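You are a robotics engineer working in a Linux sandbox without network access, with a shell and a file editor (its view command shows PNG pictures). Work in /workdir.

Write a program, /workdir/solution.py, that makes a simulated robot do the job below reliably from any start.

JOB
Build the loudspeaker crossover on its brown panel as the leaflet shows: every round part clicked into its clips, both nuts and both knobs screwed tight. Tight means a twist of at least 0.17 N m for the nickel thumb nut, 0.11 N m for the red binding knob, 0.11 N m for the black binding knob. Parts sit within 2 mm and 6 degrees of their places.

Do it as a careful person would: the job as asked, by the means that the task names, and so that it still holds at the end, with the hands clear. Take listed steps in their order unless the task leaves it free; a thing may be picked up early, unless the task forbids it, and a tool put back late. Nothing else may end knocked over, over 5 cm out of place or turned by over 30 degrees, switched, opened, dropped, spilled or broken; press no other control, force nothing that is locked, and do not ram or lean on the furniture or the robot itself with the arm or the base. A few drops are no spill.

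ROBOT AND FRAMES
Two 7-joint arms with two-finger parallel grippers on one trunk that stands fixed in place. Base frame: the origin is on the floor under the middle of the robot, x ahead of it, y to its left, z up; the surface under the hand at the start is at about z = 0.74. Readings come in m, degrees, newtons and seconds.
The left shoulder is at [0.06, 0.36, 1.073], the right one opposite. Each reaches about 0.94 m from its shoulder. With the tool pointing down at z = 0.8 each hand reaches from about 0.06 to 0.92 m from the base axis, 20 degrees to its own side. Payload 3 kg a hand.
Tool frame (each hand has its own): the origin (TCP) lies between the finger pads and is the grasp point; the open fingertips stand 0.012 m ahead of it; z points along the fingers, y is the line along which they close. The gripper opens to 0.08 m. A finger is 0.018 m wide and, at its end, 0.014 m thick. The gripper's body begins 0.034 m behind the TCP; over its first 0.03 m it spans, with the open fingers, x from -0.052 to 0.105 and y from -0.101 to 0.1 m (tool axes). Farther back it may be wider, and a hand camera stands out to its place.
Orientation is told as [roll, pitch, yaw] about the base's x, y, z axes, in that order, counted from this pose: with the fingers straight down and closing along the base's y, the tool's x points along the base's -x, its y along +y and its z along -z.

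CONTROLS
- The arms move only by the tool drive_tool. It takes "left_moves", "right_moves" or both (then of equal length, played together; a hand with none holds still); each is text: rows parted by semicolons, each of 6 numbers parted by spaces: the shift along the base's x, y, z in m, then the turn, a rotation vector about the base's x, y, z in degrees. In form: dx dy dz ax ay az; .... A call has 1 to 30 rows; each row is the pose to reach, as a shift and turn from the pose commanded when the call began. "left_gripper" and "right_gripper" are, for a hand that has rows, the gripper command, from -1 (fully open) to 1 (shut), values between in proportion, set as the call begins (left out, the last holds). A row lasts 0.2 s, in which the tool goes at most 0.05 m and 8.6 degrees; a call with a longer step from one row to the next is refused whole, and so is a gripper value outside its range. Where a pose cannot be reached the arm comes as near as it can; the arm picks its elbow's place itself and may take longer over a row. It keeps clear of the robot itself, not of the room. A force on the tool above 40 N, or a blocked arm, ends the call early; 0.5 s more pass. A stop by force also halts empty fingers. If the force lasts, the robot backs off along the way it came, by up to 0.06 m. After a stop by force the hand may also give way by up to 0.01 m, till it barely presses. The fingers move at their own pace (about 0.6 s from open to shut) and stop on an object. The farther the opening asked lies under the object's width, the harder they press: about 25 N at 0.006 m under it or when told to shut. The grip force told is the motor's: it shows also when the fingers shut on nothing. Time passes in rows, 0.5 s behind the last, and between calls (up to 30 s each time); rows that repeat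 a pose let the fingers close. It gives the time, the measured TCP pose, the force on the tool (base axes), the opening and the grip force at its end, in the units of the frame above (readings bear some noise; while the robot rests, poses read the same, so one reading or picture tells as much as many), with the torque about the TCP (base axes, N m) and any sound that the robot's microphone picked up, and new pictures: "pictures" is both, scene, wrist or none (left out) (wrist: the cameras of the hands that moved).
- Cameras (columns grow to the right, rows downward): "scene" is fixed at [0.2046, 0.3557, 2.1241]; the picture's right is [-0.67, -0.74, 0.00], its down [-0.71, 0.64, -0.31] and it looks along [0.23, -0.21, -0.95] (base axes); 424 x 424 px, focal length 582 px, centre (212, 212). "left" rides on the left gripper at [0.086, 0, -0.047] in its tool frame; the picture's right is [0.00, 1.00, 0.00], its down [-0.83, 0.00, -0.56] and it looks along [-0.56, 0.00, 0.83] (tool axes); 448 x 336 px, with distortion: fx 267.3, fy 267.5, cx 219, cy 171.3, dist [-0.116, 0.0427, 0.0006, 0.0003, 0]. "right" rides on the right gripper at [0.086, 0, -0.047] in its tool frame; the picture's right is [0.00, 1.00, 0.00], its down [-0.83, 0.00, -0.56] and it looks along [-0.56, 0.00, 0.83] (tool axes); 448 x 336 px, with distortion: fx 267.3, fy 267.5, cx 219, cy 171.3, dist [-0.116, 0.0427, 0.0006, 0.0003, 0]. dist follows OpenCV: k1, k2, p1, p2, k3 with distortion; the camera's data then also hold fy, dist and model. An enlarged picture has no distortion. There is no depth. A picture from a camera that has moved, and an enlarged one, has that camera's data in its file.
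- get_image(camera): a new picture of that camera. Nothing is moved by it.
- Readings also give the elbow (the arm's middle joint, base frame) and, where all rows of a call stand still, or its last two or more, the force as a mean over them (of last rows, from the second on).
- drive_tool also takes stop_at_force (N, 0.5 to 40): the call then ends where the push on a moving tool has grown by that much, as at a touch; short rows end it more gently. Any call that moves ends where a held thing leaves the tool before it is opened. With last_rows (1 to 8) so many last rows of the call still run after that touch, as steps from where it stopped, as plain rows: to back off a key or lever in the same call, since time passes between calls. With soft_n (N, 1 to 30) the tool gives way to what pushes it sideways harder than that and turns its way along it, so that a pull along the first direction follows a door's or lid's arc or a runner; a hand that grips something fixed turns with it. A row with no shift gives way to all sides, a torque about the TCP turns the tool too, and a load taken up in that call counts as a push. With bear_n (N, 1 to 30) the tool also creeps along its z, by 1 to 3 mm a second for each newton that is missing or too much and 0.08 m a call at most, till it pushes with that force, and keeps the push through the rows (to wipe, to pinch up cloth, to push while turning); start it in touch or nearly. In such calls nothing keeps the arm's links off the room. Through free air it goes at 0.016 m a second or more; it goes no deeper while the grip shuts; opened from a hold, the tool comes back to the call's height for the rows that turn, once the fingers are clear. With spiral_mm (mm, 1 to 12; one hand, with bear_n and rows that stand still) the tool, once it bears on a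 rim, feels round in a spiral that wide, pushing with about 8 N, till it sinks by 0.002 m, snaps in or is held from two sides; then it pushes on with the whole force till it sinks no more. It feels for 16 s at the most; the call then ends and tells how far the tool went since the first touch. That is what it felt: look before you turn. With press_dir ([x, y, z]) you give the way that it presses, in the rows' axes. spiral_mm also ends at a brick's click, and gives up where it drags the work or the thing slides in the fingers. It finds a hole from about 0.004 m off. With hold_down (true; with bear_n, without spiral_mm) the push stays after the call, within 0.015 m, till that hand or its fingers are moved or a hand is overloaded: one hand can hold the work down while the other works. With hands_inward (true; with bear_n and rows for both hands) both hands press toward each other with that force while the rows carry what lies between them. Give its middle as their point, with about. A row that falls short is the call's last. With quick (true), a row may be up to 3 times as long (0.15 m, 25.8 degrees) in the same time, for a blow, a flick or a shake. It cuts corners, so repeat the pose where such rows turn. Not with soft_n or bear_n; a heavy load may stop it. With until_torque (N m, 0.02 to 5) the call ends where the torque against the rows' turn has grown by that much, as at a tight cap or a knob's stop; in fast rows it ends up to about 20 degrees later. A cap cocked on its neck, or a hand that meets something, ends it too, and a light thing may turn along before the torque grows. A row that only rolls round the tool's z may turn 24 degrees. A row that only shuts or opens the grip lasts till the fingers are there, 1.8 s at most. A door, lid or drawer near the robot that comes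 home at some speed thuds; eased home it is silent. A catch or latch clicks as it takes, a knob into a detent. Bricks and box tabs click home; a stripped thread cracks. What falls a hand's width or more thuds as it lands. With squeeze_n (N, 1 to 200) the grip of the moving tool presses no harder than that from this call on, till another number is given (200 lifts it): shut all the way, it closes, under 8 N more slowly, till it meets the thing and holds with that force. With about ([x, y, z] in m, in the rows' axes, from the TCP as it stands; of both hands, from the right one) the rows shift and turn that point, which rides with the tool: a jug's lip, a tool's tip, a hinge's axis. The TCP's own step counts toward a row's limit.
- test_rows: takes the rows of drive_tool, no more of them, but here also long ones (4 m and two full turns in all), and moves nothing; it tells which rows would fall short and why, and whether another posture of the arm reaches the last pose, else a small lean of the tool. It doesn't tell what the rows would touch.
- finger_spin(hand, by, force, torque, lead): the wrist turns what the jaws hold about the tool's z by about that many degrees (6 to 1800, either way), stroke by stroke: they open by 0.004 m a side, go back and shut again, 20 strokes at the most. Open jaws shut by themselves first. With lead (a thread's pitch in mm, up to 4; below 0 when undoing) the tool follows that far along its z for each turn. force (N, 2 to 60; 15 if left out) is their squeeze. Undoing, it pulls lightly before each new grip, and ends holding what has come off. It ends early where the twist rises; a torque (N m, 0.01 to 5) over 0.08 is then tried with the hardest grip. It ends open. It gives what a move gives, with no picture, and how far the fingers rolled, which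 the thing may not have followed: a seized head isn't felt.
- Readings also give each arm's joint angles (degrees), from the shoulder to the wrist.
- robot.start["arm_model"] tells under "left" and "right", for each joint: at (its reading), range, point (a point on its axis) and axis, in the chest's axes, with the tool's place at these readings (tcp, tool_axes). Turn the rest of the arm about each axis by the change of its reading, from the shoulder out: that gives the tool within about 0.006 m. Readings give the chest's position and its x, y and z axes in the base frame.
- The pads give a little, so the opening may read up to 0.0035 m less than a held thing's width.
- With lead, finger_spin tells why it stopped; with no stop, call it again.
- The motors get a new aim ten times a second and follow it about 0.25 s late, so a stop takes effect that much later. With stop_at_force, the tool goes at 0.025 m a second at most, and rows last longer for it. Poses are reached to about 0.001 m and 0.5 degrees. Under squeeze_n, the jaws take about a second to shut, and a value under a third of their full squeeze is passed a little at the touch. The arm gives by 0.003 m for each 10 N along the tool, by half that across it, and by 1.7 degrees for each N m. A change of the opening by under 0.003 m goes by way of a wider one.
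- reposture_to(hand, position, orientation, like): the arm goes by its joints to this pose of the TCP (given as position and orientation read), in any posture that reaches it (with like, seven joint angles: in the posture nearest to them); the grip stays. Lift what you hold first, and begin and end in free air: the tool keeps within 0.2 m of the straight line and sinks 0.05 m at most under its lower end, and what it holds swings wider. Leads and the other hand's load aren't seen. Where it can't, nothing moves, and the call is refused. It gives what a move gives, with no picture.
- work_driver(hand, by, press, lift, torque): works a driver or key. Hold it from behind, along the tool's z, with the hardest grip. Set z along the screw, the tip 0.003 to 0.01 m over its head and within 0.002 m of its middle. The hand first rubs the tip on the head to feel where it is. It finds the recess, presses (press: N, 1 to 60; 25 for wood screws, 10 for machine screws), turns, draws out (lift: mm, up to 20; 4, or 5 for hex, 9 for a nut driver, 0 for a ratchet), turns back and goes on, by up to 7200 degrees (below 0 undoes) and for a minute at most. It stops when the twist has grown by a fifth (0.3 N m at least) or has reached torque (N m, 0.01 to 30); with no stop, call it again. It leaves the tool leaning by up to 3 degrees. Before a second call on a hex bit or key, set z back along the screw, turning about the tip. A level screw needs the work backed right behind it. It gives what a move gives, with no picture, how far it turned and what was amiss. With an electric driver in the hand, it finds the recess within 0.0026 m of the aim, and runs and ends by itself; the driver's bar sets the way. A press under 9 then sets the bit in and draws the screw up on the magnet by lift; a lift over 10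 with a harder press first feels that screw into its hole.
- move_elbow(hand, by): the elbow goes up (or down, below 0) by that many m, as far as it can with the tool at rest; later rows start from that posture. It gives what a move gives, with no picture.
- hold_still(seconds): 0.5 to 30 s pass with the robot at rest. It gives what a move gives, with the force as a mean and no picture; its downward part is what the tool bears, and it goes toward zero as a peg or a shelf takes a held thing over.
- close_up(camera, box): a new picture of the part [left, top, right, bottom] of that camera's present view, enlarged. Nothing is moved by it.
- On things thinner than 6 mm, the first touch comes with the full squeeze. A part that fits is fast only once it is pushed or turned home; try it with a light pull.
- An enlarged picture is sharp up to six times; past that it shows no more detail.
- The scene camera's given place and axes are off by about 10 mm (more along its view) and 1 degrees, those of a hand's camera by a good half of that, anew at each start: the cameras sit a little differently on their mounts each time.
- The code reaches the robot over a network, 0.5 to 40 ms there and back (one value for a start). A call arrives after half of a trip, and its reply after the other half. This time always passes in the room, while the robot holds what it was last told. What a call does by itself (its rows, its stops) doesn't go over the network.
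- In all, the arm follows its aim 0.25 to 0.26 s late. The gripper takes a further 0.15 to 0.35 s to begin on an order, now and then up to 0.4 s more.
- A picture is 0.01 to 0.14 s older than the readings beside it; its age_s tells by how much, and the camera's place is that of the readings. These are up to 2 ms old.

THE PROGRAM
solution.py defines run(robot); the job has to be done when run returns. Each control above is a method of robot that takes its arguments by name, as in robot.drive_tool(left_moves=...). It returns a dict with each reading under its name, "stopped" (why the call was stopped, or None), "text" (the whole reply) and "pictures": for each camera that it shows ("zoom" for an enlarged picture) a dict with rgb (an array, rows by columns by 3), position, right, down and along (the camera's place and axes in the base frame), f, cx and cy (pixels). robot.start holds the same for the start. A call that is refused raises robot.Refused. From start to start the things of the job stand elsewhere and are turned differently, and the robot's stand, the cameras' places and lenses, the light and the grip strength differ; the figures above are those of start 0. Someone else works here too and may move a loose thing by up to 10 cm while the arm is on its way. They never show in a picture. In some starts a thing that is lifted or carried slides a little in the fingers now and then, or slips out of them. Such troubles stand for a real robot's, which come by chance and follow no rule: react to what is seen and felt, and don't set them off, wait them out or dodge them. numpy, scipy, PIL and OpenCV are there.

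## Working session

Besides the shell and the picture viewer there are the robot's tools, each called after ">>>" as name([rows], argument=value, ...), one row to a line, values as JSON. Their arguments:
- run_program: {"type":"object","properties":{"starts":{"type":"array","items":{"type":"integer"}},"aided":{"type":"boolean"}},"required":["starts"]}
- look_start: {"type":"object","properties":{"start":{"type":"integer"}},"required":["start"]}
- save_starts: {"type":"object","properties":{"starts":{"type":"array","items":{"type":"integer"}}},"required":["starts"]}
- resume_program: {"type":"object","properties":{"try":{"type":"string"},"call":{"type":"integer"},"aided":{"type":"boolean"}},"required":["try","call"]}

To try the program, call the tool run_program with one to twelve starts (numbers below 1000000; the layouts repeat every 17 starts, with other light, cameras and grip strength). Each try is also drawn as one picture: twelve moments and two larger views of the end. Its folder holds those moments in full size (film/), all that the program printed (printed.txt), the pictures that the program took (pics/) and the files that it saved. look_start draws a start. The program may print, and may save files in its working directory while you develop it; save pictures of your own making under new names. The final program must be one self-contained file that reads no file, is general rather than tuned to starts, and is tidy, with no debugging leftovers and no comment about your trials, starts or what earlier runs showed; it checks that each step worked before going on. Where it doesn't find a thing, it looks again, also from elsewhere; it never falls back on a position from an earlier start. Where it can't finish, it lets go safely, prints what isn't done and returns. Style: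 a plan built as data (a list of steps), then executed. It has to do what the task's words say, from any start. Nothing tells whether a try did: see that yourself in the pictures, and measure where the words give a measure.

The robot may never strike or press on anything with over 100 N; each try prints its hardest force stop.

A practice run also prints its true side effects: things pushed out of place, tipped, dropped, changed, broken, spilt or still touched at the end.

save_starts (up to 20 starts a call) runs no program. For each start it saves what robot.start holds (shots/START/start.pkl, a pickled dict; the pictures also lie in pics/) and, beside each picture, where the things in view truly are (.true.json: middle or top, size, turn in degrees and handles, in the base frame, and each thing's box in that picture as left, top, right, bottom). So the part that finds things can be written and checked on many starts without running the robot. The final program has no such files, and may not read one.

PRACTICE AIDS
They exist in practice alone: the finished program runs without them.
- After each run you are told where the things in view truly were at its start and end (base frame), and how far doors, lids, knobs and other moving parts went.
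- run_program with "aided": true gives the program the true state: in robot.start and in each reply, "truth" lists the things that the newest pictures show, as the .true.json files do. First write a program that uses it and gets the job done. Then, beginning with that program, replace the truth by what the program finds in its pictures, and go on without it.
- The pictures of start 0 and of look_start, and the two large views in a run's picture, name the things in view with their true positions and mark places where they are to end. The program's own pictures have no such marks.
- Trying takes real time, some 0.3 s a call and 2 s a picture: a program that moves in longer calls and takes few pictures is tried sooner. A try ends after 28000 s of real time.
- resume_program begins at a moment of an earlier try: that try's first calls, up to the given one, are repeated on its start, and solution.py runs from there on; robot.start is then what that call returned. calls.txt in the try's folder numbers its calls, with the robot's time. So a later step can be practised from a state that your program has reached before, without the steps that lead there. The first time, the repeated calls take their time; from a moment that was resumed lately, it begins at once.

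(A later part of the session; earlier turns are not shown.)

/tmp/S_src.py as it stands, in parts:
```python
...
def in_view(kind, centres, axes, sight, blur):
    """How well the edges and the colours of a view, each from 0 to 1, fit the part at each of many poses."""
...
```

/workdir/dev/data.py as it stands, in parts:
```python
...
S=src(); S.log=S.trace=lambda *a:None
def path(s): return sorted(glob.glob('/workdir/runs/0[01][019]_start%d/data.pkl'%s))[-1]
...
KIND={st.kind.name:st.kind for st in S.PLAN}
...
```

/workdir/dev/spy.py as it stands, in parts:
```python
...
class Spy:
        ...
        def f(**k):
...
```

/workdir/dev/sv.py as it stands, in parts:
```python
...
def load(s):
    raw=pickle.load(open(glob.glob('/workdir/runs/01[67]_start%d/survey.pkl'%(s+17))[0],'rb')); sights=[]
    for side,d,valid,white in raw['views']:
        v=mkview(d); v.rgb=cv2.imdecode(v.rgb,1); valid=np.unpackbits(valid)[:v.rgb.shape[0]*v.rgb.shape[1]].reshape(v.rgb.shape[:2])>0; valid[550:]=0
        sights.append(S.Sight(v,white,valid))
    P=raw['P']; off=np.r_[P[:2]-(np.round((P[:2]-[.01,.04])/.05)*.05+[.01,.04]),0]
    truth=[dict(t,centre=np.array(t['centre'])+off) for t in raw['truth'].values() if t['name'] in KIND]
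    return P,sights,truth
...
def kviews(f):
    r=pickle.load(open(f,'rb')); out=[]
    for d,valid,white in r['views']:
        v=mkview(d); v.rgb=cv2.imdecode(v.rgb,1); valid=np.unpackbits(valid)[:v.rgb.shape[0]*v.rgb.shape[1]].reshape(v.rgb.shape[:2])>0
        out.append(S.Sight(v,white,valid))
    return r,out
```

```bash
cd /workdir && for s in 13 9 16 3; do echo == $s; grep -h -e ' spin ' -e nudge runs/022_start$s/log.txt | cut -c1-520; done; grep -n -A22 -m1 'press' runs/022_start9/moves.txt | grep press | cut -c1-150;  grep 'press' runs/022_start7/moves.txt | head -60| cut -c1-150
```

```text
== 13
446/399 nudge -2.5 0.16 
448/400 nudge -2.8 0.22 
450/401 nudge -3.3 0.19 
452/402 nudge -2.8 0.1 
455/416 spin ['time_s: 415.5', 'fingers rolled: 16.0', 'strokes: 2', 'stopped: the twist at the wrist rose to the torque asked for'] 
685/662 nudge -2.5 0.26 TRUE [0.657, 0.177, 0.792] yaw 45.0 tilt 0
687/663 nudge -3.0 0.32 TRUE [0.657, 0.177, 0.792] yaw 43.0 tilt 0
689/664 nudge -2.7 0.25 TRUE [0.657, 0.177, 0.792] yaw 43.0 tilt 0
691/665 nudge -3.1 0.17 TRUE [0.657, 0.177, 0.792] yaw 43.0 tilt 0
694/680 spin ['time_s: 679.5', 'fingers rolled: 22.0', 'strokes: 2', 'stopped: the twist at the wrist rose to the torque asked for'] TRUE [0.657, 0.177, 0.792] yaw 42.0 tilt 0
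== 9
525/475 nudge -2.5 0.14 
527/476 nudge -2.8 0.23 
529/477 nudge -2.7 0.17 
531/478 nudge -2.6 0.19 
534/495 spin ['time_s: 494.7', 'fingers rolled: 60.0', 'strokes: 3'] 
755/730 nudge -2.9 0.07 TRUE [0.605, 0.027, 0.792] yaw -155.0 tilt 0
757/731 nudge -2.7 0.17 TRUE [0.605, 0.027, 0.792] yaw -155.0 tilt 0
759/732 nudge -2.3 0.3 TRUE [0.605, 0.027, 0.792] yaw -155.0 tilt 0
761/733 nudge -2.6 0.24 TRUE [0.605, 0.027, 0.792] yaw -155.0 tilt 0
784/755 nudge -1.9 0.34 TRUE [0.605, 0.027, 0.792] yaw -158.0 tilt 0
786/757 nudge -3.1 0.1 TRUE [0.605, 0.027, 0.792] yaw -158.0 tilt 0
788/758 nudge -2.6 0.21 TRUE [0.605, 0.027, 0.792] yaw -159.0 tilt 0
790/759 nudge -2.6 0.18 TRUE [0.606, 0.026, 0.792] yaw -159.0 tilt 0
793/776 spin ['time_s: 775.6', 'fingers rolled: 48.0', 'strokes: 2', 'stopped: the twist at the wrist rose to the torque asked for'] TRUE [0.606, 0.026, 0.792] yaw -160.0 tilt 0
== 16
438/389 nudge -2.6 0.17 
440/390 nudge -3.1 0.14 
442/391 nudge -2.8 0.15 
444/392 nudge -2.9 0.16 
447/408 spin ['time_s: 408.5', 'fingers rolled: 60.0', 'strokes: 2'] 
679/669 nudge -2.1 0.22 TRUE [0.606, 0.078, 0.792] yaw -114.0 tilt 0
681/670 nudge -2.8 0.2 TRUE [0.606, 0.078, 0.792] yaw -114.0 tilt 0
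683/670 nudge -2.7 0.17 TRUE [0.606, 0.078, 0.792] yaw -114.0 tilt 0
685/672 nudge -2.6 0.16 TRUE [0.606, 0.078, 0.792] yaw -115.0 tilt 0
688/687 spin ['time_s: 687.4', 'fingers rolled: 48.0', 'strokes: 2', 'stopped: the twist at the wrist rose to the torque asked for'] TRUE [0.606, 0.078, 0.792] yaw -115.0 tilt 0
== 3
448/392 nudge -2.3 0.08 TRUE [0.664, 0.034, 0.771] yaw -108.0 tilt 0
450/393 nudge -2.7 0.19 TRUE [0.664, 0.034, 0.771] yaw -109.0 tilt 0
452/394 nudge -2.7 0.13 TRUE [0.664, 0.034, 0.771] yaw -109.0 tilt 0
454/395 nudge -2.7 0.23 TRUE [0.664, 0.034, 0.771] yaw -109.0 tilt 0
457/410 spin ['time_s: 410.4', 'fingers rolled: 37.0', 'strokes: 2', 'stopped: the twist at the wrist rose to the torque asked for'] TRUE [0.664, 0.034, 0.771] yaw -110.0 tilt 0
682/652 nudge -2.3 0.19 TRUE [0.655, 0.228, 0.792] yaw -113.0 tilt 0
684/653 nudge -2.7 0.1 TRUE [0.655, 0.228, 0.792] yaw -113.0 tilt 0
686/654 nudge -2.9 0.14 TRUE [0.655, 0.228, 0.792] yaw -113.0 tilt 0
688/655 nudge -2.4 0.16 TRUE [0.655, 0.228, 0.792] yaw -114.0 tilt 0
691/663 spin ['time_s: 663.0', 'fingers rolled: 60.0', 'strokes: 1'] TRUE [0.655, 0.228, 0.792] yaw -114.0 tilt 0
69:    press [ 0.6  0.2 22. ] [0. 0. 0.] [0.02, 0.0, 0.01] 0.0128 []
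71-    press [ 0.5 -0.  17.9] [-0.1 -0.1 -0.1] [0.0, -0.01, -0.03] 0.0128 []
73-    press [-0.4  0.5 14.3] [-0.  -0.1 -0.2] [0.03, -0.02, 0.01] 0.0128 []
75-    press [-0.2 -0.7 12.7] [ 3.1 -0.5  0.6] [-0.01, 0.01, -0.06] 0.0128 []
77-    press [-0.1 -1.1 12.2] [-1.2  3.4  8.1] [-0.06, 0.01, -0.07] 0.0128 []
79-    press [ 0.  -0.8 11.9] [-0.7  3.4 11.2] [-0.11, 0.03, -0.08] 0.0128 []
81-    press [-0.2 -1.  10.8] [-1.4  4.8 14.7] [-0.06, 0.02, -0.01] 0.0128 []
83-    press [-0.1 -0.3  8.3] [-2.2  3.4 14.5] [-0.1, 0.02, -0.01] 0.0128 []
85-    press [-0.1 -0.2  8.1] [-1.5  3.1 20. ] [0.02, 0.0, -0.02] 0.0128 []
87-    press [-0.2 -0.1  7.3] [-1.8  1.5 24.2] [0.03, 0.03, 0.03] 0.0127 []
89-    press [-0.2 -0.1  1.9] [-1.2  0.  19.4] [0.04, 0.01, -0.06] 0.0124 ['snap']
91-    press [-0.3 -0.1  1.9] [ 1.   0.4 20.1] [0.07, 0.07, -0.02] 0.0124 ['snap']
    press [-0.3  0.4 22. ] [0. 0. 0.] [0.01, 0.02, -0.01] 0.0129 []
    press [-0.4 -1.  19.3] [ 0.1 -0.5  0.2] [0.01, 0.02, -0.01] 0.0129 []
    press [ 0.4  0.3 17. ] [-0.3 -0.   0.5] [0.01, 0.0, 0.03] 0.0129 []
    press [-0.1  1.  13.1] [0.2 0.2 0.4] [0.01, -0.02, 0.03] 0.0129 []
    press [-0.1 -0.1 11.7] [-1.4  1.1  2.9] [0.05, 0.03, -0.03] 0.0129 []
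    press [-0.1 -0.1 11.4] [-3.8  1.5  7.9] [-0.08, 0.05, 0.03] 0.0129 []
    press [ 0.  -0.1 11.1] [-2.6  2.9 11.5] [-0.1, 0.01, -0.01] 0.0129 []
    press [0.  0.3 8.3] [-3.1  3.6 12.4] [-0.08, 0.01, -0.06] 0.0129 []
    press [-0.1  0.1  7.5] [-1.5  2.4 14.3] [-0.07, 0.02, -0.02] 0.0129 []
    press [-0.1  0.2  7.3] [-1.4  2.9 19.2] [0.03, -0.04, -0.04] 0.0129 []
    press [-0.2  0.5  4.4] [-2.4  1.8 20.6] [0.02, -0.01, -0.01] 0.0125 []
    press [-0.1  0.3  1. ] [ 0.6 -0.6 20.3] [0.1, -0.02, -0.02] 0.0131 ['snap']
    press [-0.1  0.3  1. ] [ 0.8 -0.9 18.9] [0.05, 0.0, -0.04] 0.0131 ['snap']
    press [-0.1  0.3  0.9] [ 0.7 -0.7 20.5] [0.05, -0.01, -0.04] 0.0131 ['snap']
    press [-0.1  0.3  0.8] [-0.3  0.1 22.8] [0.01, -0.03, -0.04] 0.0131 ['snap']
    press [-0.3  0.3 -0.6] [-1.   0.2 23.5] [0.02, 0.12, -0.03] 0.0131 ['snap']
    press [ 0.3 -0.3  5.4] [0. 0. 0.] [-0.01, 0.01, 0.04] 0.0128 []
    press [ 0.3 -0.3  5.4] [-2.3  2.2  5.9] [0.05, 0.04, -0.01] 0.0128 []
    press [ 0.4 -0.4  5.4] [-5.   4.2 12.1] [0.08, 0.02, 0.02] 0.0128 []
    press [ 0.3 -0.4  5.3] [-1.9  1.8 15.7] [0.05, 0.0, 0.02] 0.0128 []
    press [ 0.3 -0.4  5.2] [-3.9  4.3 21.9] [0.0, 0.07, 0.0] 0.0128 []
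    press [ 0.1 -0.5  5.1] [-3.4  1.8 24.6] [-0.03, 0.0, 0.03] 0.0127 []
    press [ 0.1 -0.5  5. ] [ 0.6 -1.4 24.5] [0.03, -0.02, 0.05] 0.0127 []
    press [ 0.1 -0.5  4.8] [-0.1 -0.8 26.4] [0.0, -0.05, 0.02] 0.0127 []
    press [ 0.3 -0.7  3.9] [-0.2 -0.5 26.5] [0.07, 0.21, 0.02] 0.0129 []
    press [ 0.3 -0.7  3.8] [-3.2  2.1 29.8] [0.06, 0.23, 0.03] 0.0129 []
    press [-1.3 -0.9  6.4] [0. 0. 0.] [0.01, 0.02, 0.06] 0.0129 []
    press [-0.2 -0.8  6.5] [-0.6 -2.2  5.9] [-0.08, -0.02, -0.06] 0.0129 []
    press [-0.2 -0.7  6.4] [-1.3 -3.7 11.6] [-0.08, 0.01, 0.0] 0.0129 []
    press [-0.1 -0.7  6.3] [-3.1 -2.1 18. ] [-0.05, 0.04, -0.03] 0.013 []
    press [-0.1 -0.8  6.1] [-2.6 -1.  24.4] [-0.05, 0.06, -0.01] 0.013 []
    press [-0.2 -0.7  5.1] [-0.6 -1.9 24.5] [-0.02, -0.01, -0.02] 0.0129 []
    press [-0.  -0.6  1.5] [ 1.4 -1.5 20.9] [0.05, 0.03, -0.01] 0.0128 []
    press [-0.  -0.6  1.2] [ 2.7  0.6 20.7] [-0.01, 0.02, -0.01] 0.0128 []
    press [-0.  -0.5  0.1] [-1.6 -1.4 23.7] [-0.03, 0.03, 0.03] 0.0128 []
    press [ 1.7 -1.5  6.8] [0. 0. 0.] [0.06, 0.02, 0.01] 0.0127 []
    press [ 0.5 -1.6  6.7] [-1.  -4.2  6.9] [-0.03, 0.03, 0.02] 0.0127 []
    press [ 0.4 -1.5  6.7] [-1.4 -3.8 13.3] [0.02, 0.01, 0.06] 0.0127 []
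    press [ 0.4 -1.5  6.5] [-1.4 -3.2 19.6] [-0.05, 0.0, 0.03] 0.0127 []
    press [ 0.3 -1.1  6.1] [-0.8 -2.1 22.8] [0.0, -0.01, 0.0] 0.0127 []
    press [ 0.2 -0.9  1.6] [-2.7 -1.2 22.1] [0.01, -0.04, 0.06] 0.0126 []
    press [ 0.2 -1.   1.3] [ 0.   1.  20.5] [-0.01, -0.04, 0.01] 0.0126 []
    press [ 0.3 -1.   0.7] [-0.8  1.  22.8] [0.01, 0.0, -0.01] 0.0126 []
    press [ 0.3 -1.   0.2] [-1.1  0.2 25.4] [-0.03, -0.03, 0.05] 0.0126 []
    press [-0.   0.5 28.5] [0. 0. 0.] [0.0, -0.01, -0.03] 0.0226 []
    press [-0.   0.5 27.1] [-0.2 -0.3  0. ] [0.01, 0.02, -0.01] 0.0226 []
    press [-0.7 -0.4 24. ] [0.  0.1 0.3] [-0.01, 0.0, -0.01] 0.0226 []
    press [ 0.5 -0.1 21.2] [ 0.2 -0.1 -0. ] [0.01, -0.02, -0.03] 0.0226 []
    press [-0.1  0.3 18.2] [ 0.  -0.1  0.2] [0.03, 0.02, 0.01] 0.0226 []
    press [-0.2  0.6 15.5] [-0.1  0.2 -0. ] [0.02, 0.0, 0.01] 0.0226 []
    press [ 0.5  0.1 12.4] [0.1 0.4 0.1] [0.02, -0.02, -0.01] 0.0226 []
    press [-0.2  0.4  8.7] [ 0.5 -0.2 -0.1] [-0.01, -0.02, 0.04] 0.0226 []
    press [ 0.1 -0.   6.2] [-1.5  0.7  0.5] [-0.09, 0.04, -0.01] 0.0226 ['snap']
    press [ 0.1 -0.   6.2] [-1.1  4.   8.4] [-0.01, 0.03, -0.02] 0.0226 ['snap']
    press [ 0.1 -0.   6.2] [-1.5  1.9 14.2] [0.02, 0.02, 0.01] 0.0226 ['snap']
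    press [ 0.1 -0.   6.1] [-0.8  1.4 20.4] [0.01, -0.03, 0.04] 0.0226 ['snap']
    press [-0.  -0.3  5.5] [-1.4  2.3 24. ] [0.06, 0.0, -0.01] 0.0229 ['snap']
    press [ 0.1 -0.2  5. ] [-3.3  1.9 26.5] [0.02, 0.02, 0.03] 0.0229 ['snap']
    press [-0.1 -0.3  2.3] [ 0.5  1.3 24.8] [0.0, -0.08, 0.02] 0.0231 ['snap']
    press [-0.1 -0.3  1.4] [ 1.   1.1 23. ] [-0.01, -0.08, -0.01] 0.0231 ['snap']
```

```bash
cd /workdir && cat > dev/pr.py <<'E'
import sys,re,glob
for run in sys.argv[1:]:
  for d in sorted(glob.glob('runs/'+run)):
    print('==',d); cur=[]; n=None; last=-9
    for i,l in enumerate(open(d+'/moves.txt')):
        if l.startswith('    press'):
            v=re.findall(r'\[([^\]]*)\]',l); p=[float(x) for x in v[0].split()]; f=[float(x) for x in v[1].split()]
            if i-last>2 and cur: print(n0,' '.join(cur)); cur=[]
            if not cur: n0=n; ns=0
            k=l.count('snap')+l.count('pop')
            if f[2]>1 or k>ns or not cur: cur.append('%.1f:%.0f%s'%(p[2],f[2],'*' if k>ns and cur else ''))
            ns=k; last=i
        else: n=l.split()[0]
    print(n0,' '.join(cur))
E
python3 dev/pr.py '022*'
```

```text
== runs/022_start13
197 20.7:0 11.5:1 10.2:7 6.7:9 5.6:10* 5.1:16 5.0:19 4.9:25 4.9:27 4.7:29
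268 27.7:0 6.0:7* 6.0:14 6.0:18 5.9:26 5.4:28
317 26.5:0 14.7:2 1.2:3 1.2:6
367 12.5:0 3.5:3 3.4:4 3.4:8
497 46.6:0 23.9:1 4.7:2 3.4:1 3.2:6 3.1:6
557 20.0:0 3.6:4 3.6:7
606 9.0:0 1.8:7
== runs/022_start16
199 19.9:0 11.8:2 10.4:8 7.7:8 6.4:10* 6.0:16 5.6:22 3.1:22 1.6:25 1.5:26 1.1:29
259 28.3:0 6.0:5* 6.0:13 6.0:21 5.3:24 4.6:26 4.5:26 4.4:29
311 25.5:0 13.3:1 1.2:3 1.1:5 1.1:5 1.1:7
361 12.5:0 2.0:2 2.0:5
501 45.9:0 3.7:2 3.6:4 2.9:6 2.9:6 2.8:7
563 19.6:0 2.8:4 2.8:3 2.8:6
608 8.6:0 2.2:1 2.2:4 2.2:8
== runs/022_start3
214 20.0:0 12.0:1 10.6:5 10.1:10 6.2:8* 5.8:14 5.7:16 5.1:22 2.7:23 2.1:24 1.3:27 0.6:27 0.5:27 0.5:27 -0.3:29
266 28.9:0 6.5:3* 6.5:12 6.4:19 3.5:20 1.7:23 0.6:23 -1.0:22
316 26.6:0 15.8:1 15.0:1 1.8:4 1.8:4 1.7:8
367 12.7:0 2.6:4 2.6:4 2.6:6
493 46.0:0 3.4:6 3.4:4 3.3:8
555 20.0:0 4.3:4 4.3:6
599 10.3:0 1.9:4 1.9:6
== runs/022_start7
249 22.0:0 11.7:3 11.4:8 11.1:12 8.3:12 7.5:14 7.3:19 4.4:21 1.0:20* 1.0:19 0.9:20 0.8:23 -0.6:24
289 5.4:0 5.4:6 5.4:12 5.3:16 5.2:22 5.1:25 5.0:24 4.8:26 3.9:26 3.8:30
663 6.4:0 6.5:6 6.4:12 6.3:18 6.1:24 5.1:24 1.5:21 1.2:21 0.1:24
693 6.8:0 6.7:7 6.7:13 6.5:20 6.1:23 1.6:22 1.3:20 0.7:23 0.2:25
757 28.5:0 6.2:0* 6.2:8 6.2:14 6.1:20 5.5:24 5.0:26 2.3:25 1.4:23 0.3:22
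806 25.5:0 4.1:2 4.0:6 4.0:8
839 3.5:0 3.4:6 3.4:4 3.4:6
880 12.1:0 1.4:3 1.4:4 1.4:6
== runs/022_start9
198 22.0:0 12.2:8 11.9:11 10.8:15 8.3:14 8.1:20 7.3:24 1.9:19* 1.9:20 1.8:26 1.8:25 1.4:28
237 6.6:0 6.6:6 6.5:10 6.5:16 6.4:22 6.0:24 5.6:26 5.3:28 5.3:26 5.2:29
305 29.5:0 6.9:2* 6.9:9 6.8:17 6.8:23 6.8:27 6.7:27 6.7:29
379 26.3:0 1.5:2 1.4:7
453 11.9:0 5.1:2 3.4:6
567 46.0:0 13.5:1 11.8:1 5.6:4 4.7:2 3.0:5 2.9:6 2.9:8
627 20.1:0 4.4:2 4.4:4 4.4:6
672 8.8:0 2.6:5 2.6:6
```

```bash
cd /workdir && cat dev/sv.py dev/sv2.py dev/t22.py; sed -n 1,30p dev/data.py; cat dev/edit.py
```

```text
import sys,time; sys.path.insert(0,'/workdir/dev')
from data import *
cv2.setNumThreads(1)
def mkview(dd):
    v=S.View.__new__(S.View); v.__dict__.update(dd); return v
def load(s):
    raw=pickle.load(open(glob.glob('/workdir/runs/01[67]_start%d/survey.pkl'%(s+17))[0],'rb')); sights=[]
    for side,d,valid,white in raw['views']:
        v=mkview(d); v.rgb=cv2.imdecode(v.rgb,1); valid=np.unpackbits(valid)[:v.rgb.shape[0]*v.rgb.shape[1]].reshape(v.rgb.shape[:2])>0; valid[550:]=0
        sights.append(S.Sight(v,white,valid))
    P=raw['P']; off=np.r_[P[:2]-(np.round((P[:2]-[.01,.04])/.05)*.05+[.01,.04]),0]
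    truth=[dict(t,centre=np.array(t['centre'])+off) for t in raw['truth'].values() if t['name'] in KIND]
    return P,sights,truth
def mapimg(T,parts):
    H=T.with_parts(T.ground,parts); im=cv2.applyColorMap(np.uint8(np.clip((H-.74)/.06,0,1)*255),cv2.COLORMAP_VIRIDIS)[...,::-1].copy()
    im[T.with_parts(np.zeros(T.SHAPE),parts)>0]=(255,60,60); return im[::-1,::-1]
def kviews(f):
    r=pickle.load(open(f,'rb')); out=[]
    for d,valid,white in r['views']:
        v=mkview(d); v.rgb=cv2.imdecode(v.rgb,1); valid=np.unpackbits(valid)[:v.rgb.shape[0]*v.rgb.shape[1]].reshape(v.rgb.shape[:2])>0
        out.append(S.Sight(v,white,valid))
    return r,out
import sys,time; sys.path.insert(0,'/workdir/dev')
from sv import *
from multiprocessing import Pool
WANT=S.Counter(st.kind for st in S.PLAN)
def one(s):
    items=[]
    P,sights,truth=load(s); t0=time.time(); T=S.Table(P,sights); t00=time.time()
    log=[]; old=T.search
    def search(kind,allowed,count):
        r=old(kind,allowed,count); log.extend(r); return r
    T.search=search
    parts=T.find_parts(P,WANT,[],[]); t1=time.time(); T.level(P,parts); t2=time.time()
    def err(p): return min([np.linalg.norm(p.centre-t['centre'])*1000 for t in truth if t['name']==p.kind.name],default=-1)
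    bad=[p for p in parts if err(p)>2.5 or p.match<.62]
    fa=sorted([p for p in log if err(p)>25 and not any(np.linalg.norm(p.centre-q.centre)<.02 for q in parts)],key=lambda p:-p.match)[:2]
    f=lambda p:'%s %.2f e%.1f'%(p.kind.name[:11],p.match,err(p))
    print(s,len(parts),'t%.0f %.0f %.0f'%(t00-t0,t1-t00,t2-t1),[k.name for k in WANT if sum(p.kind is k for p in parts)<WANT[k]],'BAD',[f(p) for p in bad],'FALSE',[f(p) for p in fa],flush=True)
    for p in bad+[q for q in fa[:1] if q.match>.55]:
        for sg in T.sights_on(p.centre)[:2]:
            full=[g for g in sights if g.view.place is sg.view.place][0]
            items.append(('%d %s %s'%(s,f(p),np.ravel(S.in_view(p.kind,p.centre[None],p.axis[None],sg,.75)).round(1)),crop(full.view,[p],230)))
    pickle.dump([(p.kind.name,p.centre,p.axis,p.match) for p in parts],open('/tmp/parts%d.pkl'%s,'wb'))
    return items,(s,mapimg(T,parts))
if __name__=='__main__':
    with Pool(2,maxtasksperchild=1) as p: R=p.map(one,list(map(int,sys.argv[1:])) or range(17),1)
    items=sum([r[0] for r in R],[])
    if items: sheet(items[:48],'v/a.png',cols=8,size=(230,230))
    sheet([r[1] for r in R][:12],'v/b.png',cols=3,size=(620,400))
"""Refits close looks of runs from a wrong start; compares with the truth."""
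import sys; sys.path.insert(0,'/workdir/dev')
from sv import *
from multiprocessing import Pool
def pen(kind):
    def f(c,a):
        foot=c[:,2]-S.reach_down(kind,a)-.74
        return 30*np.maximum(-foot-.001,0)+10*np.maximum(foot-.028,0)
    return f
def one(f):
    r,sg=kviews(f); name,c,a,m=r['part']; t=r['truth']
    if t is None or not KIND[name].sided: return
    t0=time.time(); out=[]
    for ax in (a,-a):
        p=S.close_fit(S.Part(KIND[name],c,ax),sg,pen(KIND[name]))
        out.append('%.2f pat %.2f tilt %.0f err %.1f'%(p.match,np.mean([S.end_pattern(p,s) for s in sg]),S.angle_between(p.axis,S.UP),np.linalg.norm(p.centre-t['centre'])*1000))
    print(f[5:],name[:6],'true tilt',t['tilt'],'|',' | '.join(out),'t%.0f'%(time.time()-t0),flush=True)
if __name__=='__main__':
    with Pool(2) as p: p.map(one,sorted(glob.glob('runs/%s*/k*_look.pkl'%sys.argv[1])),1)
import pickle, glob, sys, cv2, numpy as np
sys.path.insert(0,'/workdir/dev')
from sheet import sheet
np.set_printoptions(suppress=True,linewidth=200,precision=4)
import importlib.util, types
def src():
    m=types.ModuleType('S'); sys.modules['S']=m
    code=''.join(open(f).read() for f in sorted(glob.glob('/workdir/src/[a-y]_*.py')))
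    open('/tmp/S_src.py','w').write(code)
    exec(compile(code,'/tmp/S_src.py','exec'),m.__dict__); return m
S=src(); S.log=S.trace=lambda *a:None
def path(s): return sorted(glob.glob('/workdir/runs/0[01][019]_start%d/data.pkl'%s))[-1]
class D:
    def __init__(d,s):
        d.s=s; raw=pickle.load(open(path(s),'rb')); d.log=raw['log']; d.truth=raw['truth']; d.cal=raw['cal']
    def view(d,i):
        tag,cam,p=d.log[i]; p=dict(p); p['rgb']=cv2.imdecode(p['rgb'],1); v=S.View(p,d.cal[cam][1]); v.tag=tag; v.cam=cam; v.whole='dist' in p and np.any(p['dist']); return v
    def views(d,f): return [d.view(i) for i,(t,c,p) in enumerate(d.log) if f(t,c)]
    def P(d):
        for k,t in d.truth.items():
            if 'panel' in k[0]: return np.r_[t['centre'][:2],.754]
        return np.r_[np.round((d.cal['left'][0][:2]+d.cal['right'][0][:2])/2,2),.754]
    def off(d,cam): return d.cal[cam][0][:3]-d.P()
KIND={st.kind.name:st.kind for st in S.PLAN}
TABLE=None
def white(d,cam):
    vs=[v for v in d.views(lambda t,c: t in('survey0',) and c==cam) if v.whole]
    c=S.log_colour(vs[0].rgb[20:180,80:370]).reshape(-1,3)
    return np.median(c,0)-np.array([0,-.37,.24])
def truth_part(d,t,cam):
def edit(p, pairs):
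    s=open(p).read()
    for a,b in pairs:
        if isinstance(a,tuple):
            i=s.index(a[0]); j=s.index(a[1],i) if a[1] else len(s); s=s[:i]+b+s[j:]
        else:
            assert s.count(a)==1,(p,a,s.count(a)); s=s.replace(a,b)
    open(p,'w').write(s)
```

```bash
cd /workdir
cat > dev/t23.py <<'E'
"""Scores of close looks, by view; and the seat hypothesis at inspections."""
import sys,re; sys.path.insert(0,'/workdir/dev')
from sv import *
from multiprocessing import Pool
def one(f):
    r,sg=kviews(f); name,c,a,m=r['part']; t=r['truth']; k=KIND[name]
    comp=[np.ravel(S.in_view(k,c[None],a[None],s,.5)).round(2) for s in sg]
    e=None if t is None else np.linalg.norm(c-t['centre'])*1000
    return name,m,'%-22s %-12s m %.2f %s err %s'%(f[5:-9],name[:12],m,' '.join(map(str,comp)),e and round(e,1))
if __name__=='__main__':
    with Pool(2) as p: R=p.map(one,sorted(glob.glob('runs/02[12]*/k*_look.pkl')),1)
    for r in sorted(R,key=lambda r:r[1])[:45]: print(r[2])
    print(len(R))
E
OMP_NUM_THREADS=1 timeout 500 python3 dev/t23.py
```

```text
022_start3/k0175       green power  m 0.07 [0.81 0.73] [0.01 0.18] err 44.0
022_start9/k0336       black post c m 0.27 [0.15 0.49] [0.82 0.74] err 7.7
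021_start12/k0322      white speake m 0.41 [0.24 0.73] [0.77 0.63] err 310.7
021_start16/k1395      nickel thumb m 0.41 [0.4  0.42] [0.5  0.65] err 166.5
021_start12/k0190      white speake m 0.42 [0.16 0.91] [0.48 0.95] err 224.3
021_start12/k0430      white speake m 0.43 [0.85 0.68] [0.29 0.67] err 352.3
021_start16/k1534      nickel thumb m 0.44 [0.49 0.53] [0.49 0.37] err 88.3
021_start12/k0299      white speake m 0.48 [0.34 0.75] [0.48 0.79] err 280.5
021_start12/k0542      white speake m 0.50 [0.42 0.71] [0.35 0.76] err 89.4
021_start16/k1723      nickel thumb m 0.50 [0.35 0.78] [0.61 0.9 ] err 12.9
021_start12/k0178      white speake m 0.53 [0.24 0.95] [0.38 0.83] err 241.3
021_start12/k0538      white speake m 0.54 [0.36 0.85] [0.38 0.83] err 90.9
021_start16/k1735      nickel thumb m 0.54 [0.56 0.66] [0.51 0.6 ] err 2.3
022_start7/k0175       green power  m 0.54 [0.74 0.65] [0.49 0.63] err 1.3
021_start16/k0728      black post c m 0.54 [0.63 0.55] [0.54 0.51] err 0.5
022_start7/k0717       iron-cored c m 0.56 [0.83 0.78] [0.48 0.71] err 1.6
021_start16/k1713      nickel thumb m 0.57 [0.57 0.88] [0.5 0.7] err 2.6
021_start16/k1741      nickel thumb m 0.58 [0.54 0.8 ] [0.45 0.83] err 4.2
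021_start16/k1719      nickel thumb m 0.58 [0.5  0.73] [0.63 0.75] err 5.1
022_start7/k0306       green power  m 0.58 [0.59 0.58] [0.63 0.52] err 2.5
022_start9/k0398       black post c m 0.60 [0.68 0.58] [0.62 0.54] err 1.0
022_start7/k0849       black post c m 0.62 [0.68 0.64] [0.67 0.54] err 1.1
022_start7/k0281       green power  m 0.63 [0.64 0.6 ] [0.82 0.7 ] err 1.0
022_start7/k0825       black post c m 0.63 [0.85 0.57] [0.68 0.54] err 4.3
022_start16/k0333      black post c m 0.63 [0.8  0.62] [0.66 0.57] err 0.3
022_start9/k0219       green power  m 0.63 [0.61 0.68] [0.72 0.68] err 2.5
022_start7/k0272       green power  m 0.63 [0.63 0.65] [0.67 0.63] err 2.4
021_start0/k0222       white speake m 0.64 [0.72 0.76] [0.59 0.74] err 1.4
022_start7/k0687       green power  m 0.64 [0.7  0.74] [0.61 0.69] err 1.0
021_start16/k1054      red binding  m 0.65 [0.83 0.64] [0.79 0.37] err 0.6
021_start12/k0572      white speake m 0.65 [0.57 0.76] [0.6  0.66] err 1.1
022_start7/k0834       black post c m 0.65 [0.82 0.61] [0.7  0.58] err 2.9
022_start3/k0337       black post c m 0.66 [0.79 0.51] [0.74 0.5 ] err 1.0
021_start9/k0774       yellow film  m 0.66 [0.76 0.62] [0.71 0.58] err 0.6
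022_start9/k0228       green power  m 0.67 [0.66 0.68] [0.77 0.66] err 1.5
021_start9/k0750       yellow film  m 0.67 [0.77 0.6 ] [0.72 0.59] err 0.4
021_start9/k0730       yellow film  m 0.68 [0.75 0.6 ] [0.75 0.59] err 0.6
021_start9/k0707       yellow film  m 0.69 [0.77 0.61] [0.76 0.56] err 0.6
021_start16/k0748      red post col m 0.69 [0.88 0.92] [0.94 0.22] err 1.1
022_start13/k0337      black post c m 0.69 [0.83 0.58] [0.73 0.63] err 0.9
021_start9/k0297       green power  m 0.70 [0.73 0.65] [0.71 0.67] err 2.0
022_start7/k0199       green power  m 0.70 [0.77 0.71] [0.67 0.74] err 0.7
021_start16/k0241      green power  m 0.70 [0.84 0.57] [0.75 0.58] err 0.3
021_start2/k0386       green power  m 0.70 [0.72 0.78] [0.69 0.76] err 1.1
021_start9/k0503       red tweeter  m 0.70 [0.65 0.76] [0.68 0.75] err 0.7
256
```

```bash
cd /workdir && cat > /tmp/a.py <<'E'
import re,glob,numpy as np
np.set_printoptions(suppress=True,precision=1,linewidth=200)
for d in sorted(glob.glob('runs/022*')):
    prev=None; out=[]
    for l in open(d+'/moves.txt'):
        if l.startswith(' '): continue
        a,b=l.split('->'); w=a.split(); v=re.findall(r'\[([^\]]*)\]',a); last=np.array(v[0].split(),float); u=re.findall(r'\[([^\]]*)\]',b)
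        pos=np.array(u[0].split(','),float); ori=np.array(u[1].split(','),float); n=int(w[3])
        if prev and not last.any() and np.linalg.norm(prev[1][:3])>.02 and prev[0]==w[2]:
            out.append('%s r%d %s d%s o%s'%(w[0],prev[4],'Q' if prev[5] else '',(pos-prev[2])*1000,(ori-prev[3]+180)%360-180))
        prev=(w[2],last,pos,ori,n,'quick' in a)
    print(d); print('\n'.join(out[:9]))
E
python3 /tmp/a.py; python3 - <<'E'
import pickle,glob,json
for s in (7,9,13,16,3):
    fs=sorted(glob.glob('/workdir/runs/022_start%d/pics/*.json'%s))
    a=[json.load(open(f)).get('age_s') for f in fs]
    print(s,len(fs),a[:20])
E
```

```text
runs/022_start13
5 r4 Q d[-1.4  0.4 -1.7] o[0.  0.1 0. ]
11 r3 Q d[0.  0.1 0.1] o[0. 0. 0.]
17 r3 Q d[ 0.3  0.3 -0.5] o[ 0.   0.  -0.1]
23 r5 Q d[-0.1 -0.5  0.3] o[-0.1  0.  -0.2]
29 r9 Q d[ 0.  -0.2  0.2] o[0.1 0.  0.2]
35 r5 Q d[ 0.1  0.  -0.1] o[ 0.1  0.  -0.2]
41 r3 Q d[-0.1 -0.1  0.2] o[0. 0. 0.]
90 r11 Q d[0. 0. 0.] o[0. 0. 0.]
96 r3 Q d[1.1 1.5 0.9] o[ 0.1 -0.1  0. ]
runs/022_start16
5 r4 Q d[0.  0.1 0.2] o[-0.1 -0.1  0.1]
11 r3 Q d[-0.1 -0.1  0.1] o[0. 0. 0.]
17 r3 Q d[-0.1  0.2  0.1] o[0. 0. 0.]
23 r5 Q d[0.  0.  0.1] o[ 0.   0.  -0.1]
29 r9 Q d[-0.1 -0.2  0. ] o[0.  0.  0.1]
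35 r5 Q d[0.3 0.  0. ] o[ 0.1  0.  -0.2]
41 r3 Q d[-0.4 -0.6 -0.4] o[-0.1 -0.1  0. ]
90 r9 Q d[ 0.1 -0.4  0.3] o[0. 0. 0.]
96 r3 Q d[0.6 0.3 0.1] o[ 0.1 -0.1  0. ]
runs/022_start3
5 r4 Q d[-0.1 -0.4  0.3] o[ 0.  -0.1  0. ]
11 r3 Q d[ 0.  -0.1  0.1] o[0. 0. 0.]
17 r3 Q d[-0.1  1.3  0.1] o[0.  0.  0.1]
23 r5 Q d[-0.1 -0.2 -0.2] o[ 0.   0.  -0.2]
29 r9 Q d[-0.1 -0.1  0. ] o[0.  0.  0.2]
35 r5 Q d[0.1 0.1 0.2] o[ 0.1  0.  -0.1]
41 r3 Q d[ 0.  -0.3 -0.1] o[-0.1  0.   0.1]
90 r11 Q d[-0.2 -0.1  0. ] o[0. 0. 0.]
96 r3 Q d[ 0.1 -0.1  0.2] o[0.1 0.  0. ]
runs/022_start7
5 r5 Q d[ 0.5 -0.2 -0.5] o[0. 0. 0.]
11 r3 Q d[-0.3 -0.3 -0.1] o[0. 0. 0.]
17 r3 Q d[0.1 0.2 0. ] o[0. 0. 0.]
23 r5 Q d[-0.2 -0.2 -0.1] o[ 0.  -0.1 -0.2]
29 r9 Q d[0. 0. 0.] o[0.  0.  0.1]
35 r5 Q d[0.5 0.2 0. ] o[ 0.1  0.1 -0.2]
41 r3 Q d[-0.2  0.1  0.2] o[ 0.  -0.1  0.1]
90 r9 Q d[ 0.2 -0.4  0.1] o[0. 0. 0.]
96 r3 Q d[0.3 0.1 0. ] o[ 0.1 -0.1  0. ]
runs/022_start9
5 r5 Q d[0.  0.1 0.1] o[0. 0. 0.]
11 r3 Q d[ 0.1 -0.1  0.2] o[0. 0. 0.]
17 r3 Q d[0.2 0.6 0.1] o[-0.1  0.   0. ]
23 r5 Q d[ 0.  -0.1  0. ] o[-0.1  0.  -0.1]
29 r9 Q d[0.1 0.  0. ] o[0.  0.  0.1]
35 r5 Q d[ 0.1  0.  -0.1] o[ 0.1  0.  -0.2]
41 r3 Q d[0.2 0.2 0.3] o[-0.1 -0.1  0.1]
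90 r8 Q d[0. 0. 0.] o[0. 0. 0.]
96 r3 Q d[0.6 0.7 0.3] o[ 0.1 -0.1  0. ]
7 520 [0.136, 0.109, 0.124, 0.108, 0.12, 0.12, 0.13, 0.116, 0.126, 0.126, 0.112, 0.122, 0.109, 0.119, 0.135, 0.112, 0.122, 0.108, 0.118, 0.11]
9 330 [0.049, 0.035, 0.06, 0.052, 0.025, 0.041, 0.027, 0.027, 0.047, 0.032, 0.042, 0.028, 0.028, 0.028, 0.049, 0.026, 0.036, 0.046, 0.022, 0.031]
13 292 [0.051, 0.042, 0.035, 0.05, 0.03, 0.025, 0.045, 0.055, 0.032, 0.048, 0.035, 0.045, 0.055, 0.032, 0.044, 0.031, 0.031, 0.051, 0.028, 0.038]
16 292 [0.02, 0.051, 0.027, 0.044, 0.044, 0.041, 0.037, 0.044, 0.041, 0.027, 0.033, 0.03, 0.037, 0.033, 0.033, 0.029, 0.036, 0.033, 0.029, 0.024]
3 303 [0.026, 0.035, 0.038, 0.051, 0.047, 0.042, 0.038, 0.048, 0.045, 0.041, 0.038, 0.024, 0.044, 0.031, 0.026, 0.036, 0.033, 0.053, 0.039, 0.029]
```

```bash
cd /workdir && grep -rhoE "heard: [^']*" runs/*/log.txt runs/*/printed.txt runs/*/moves.txt 2>/dev/null | cut -c1-60 | sort | uniq -c | sort -rn | head; grep -h "heard" runs/021*/log.txt | grep -v "snap'\]" | head -5 | cut -c1-200
```

```text
     60 heard: snap
      2 heard: pop
639/505    ['heard: pop']
```

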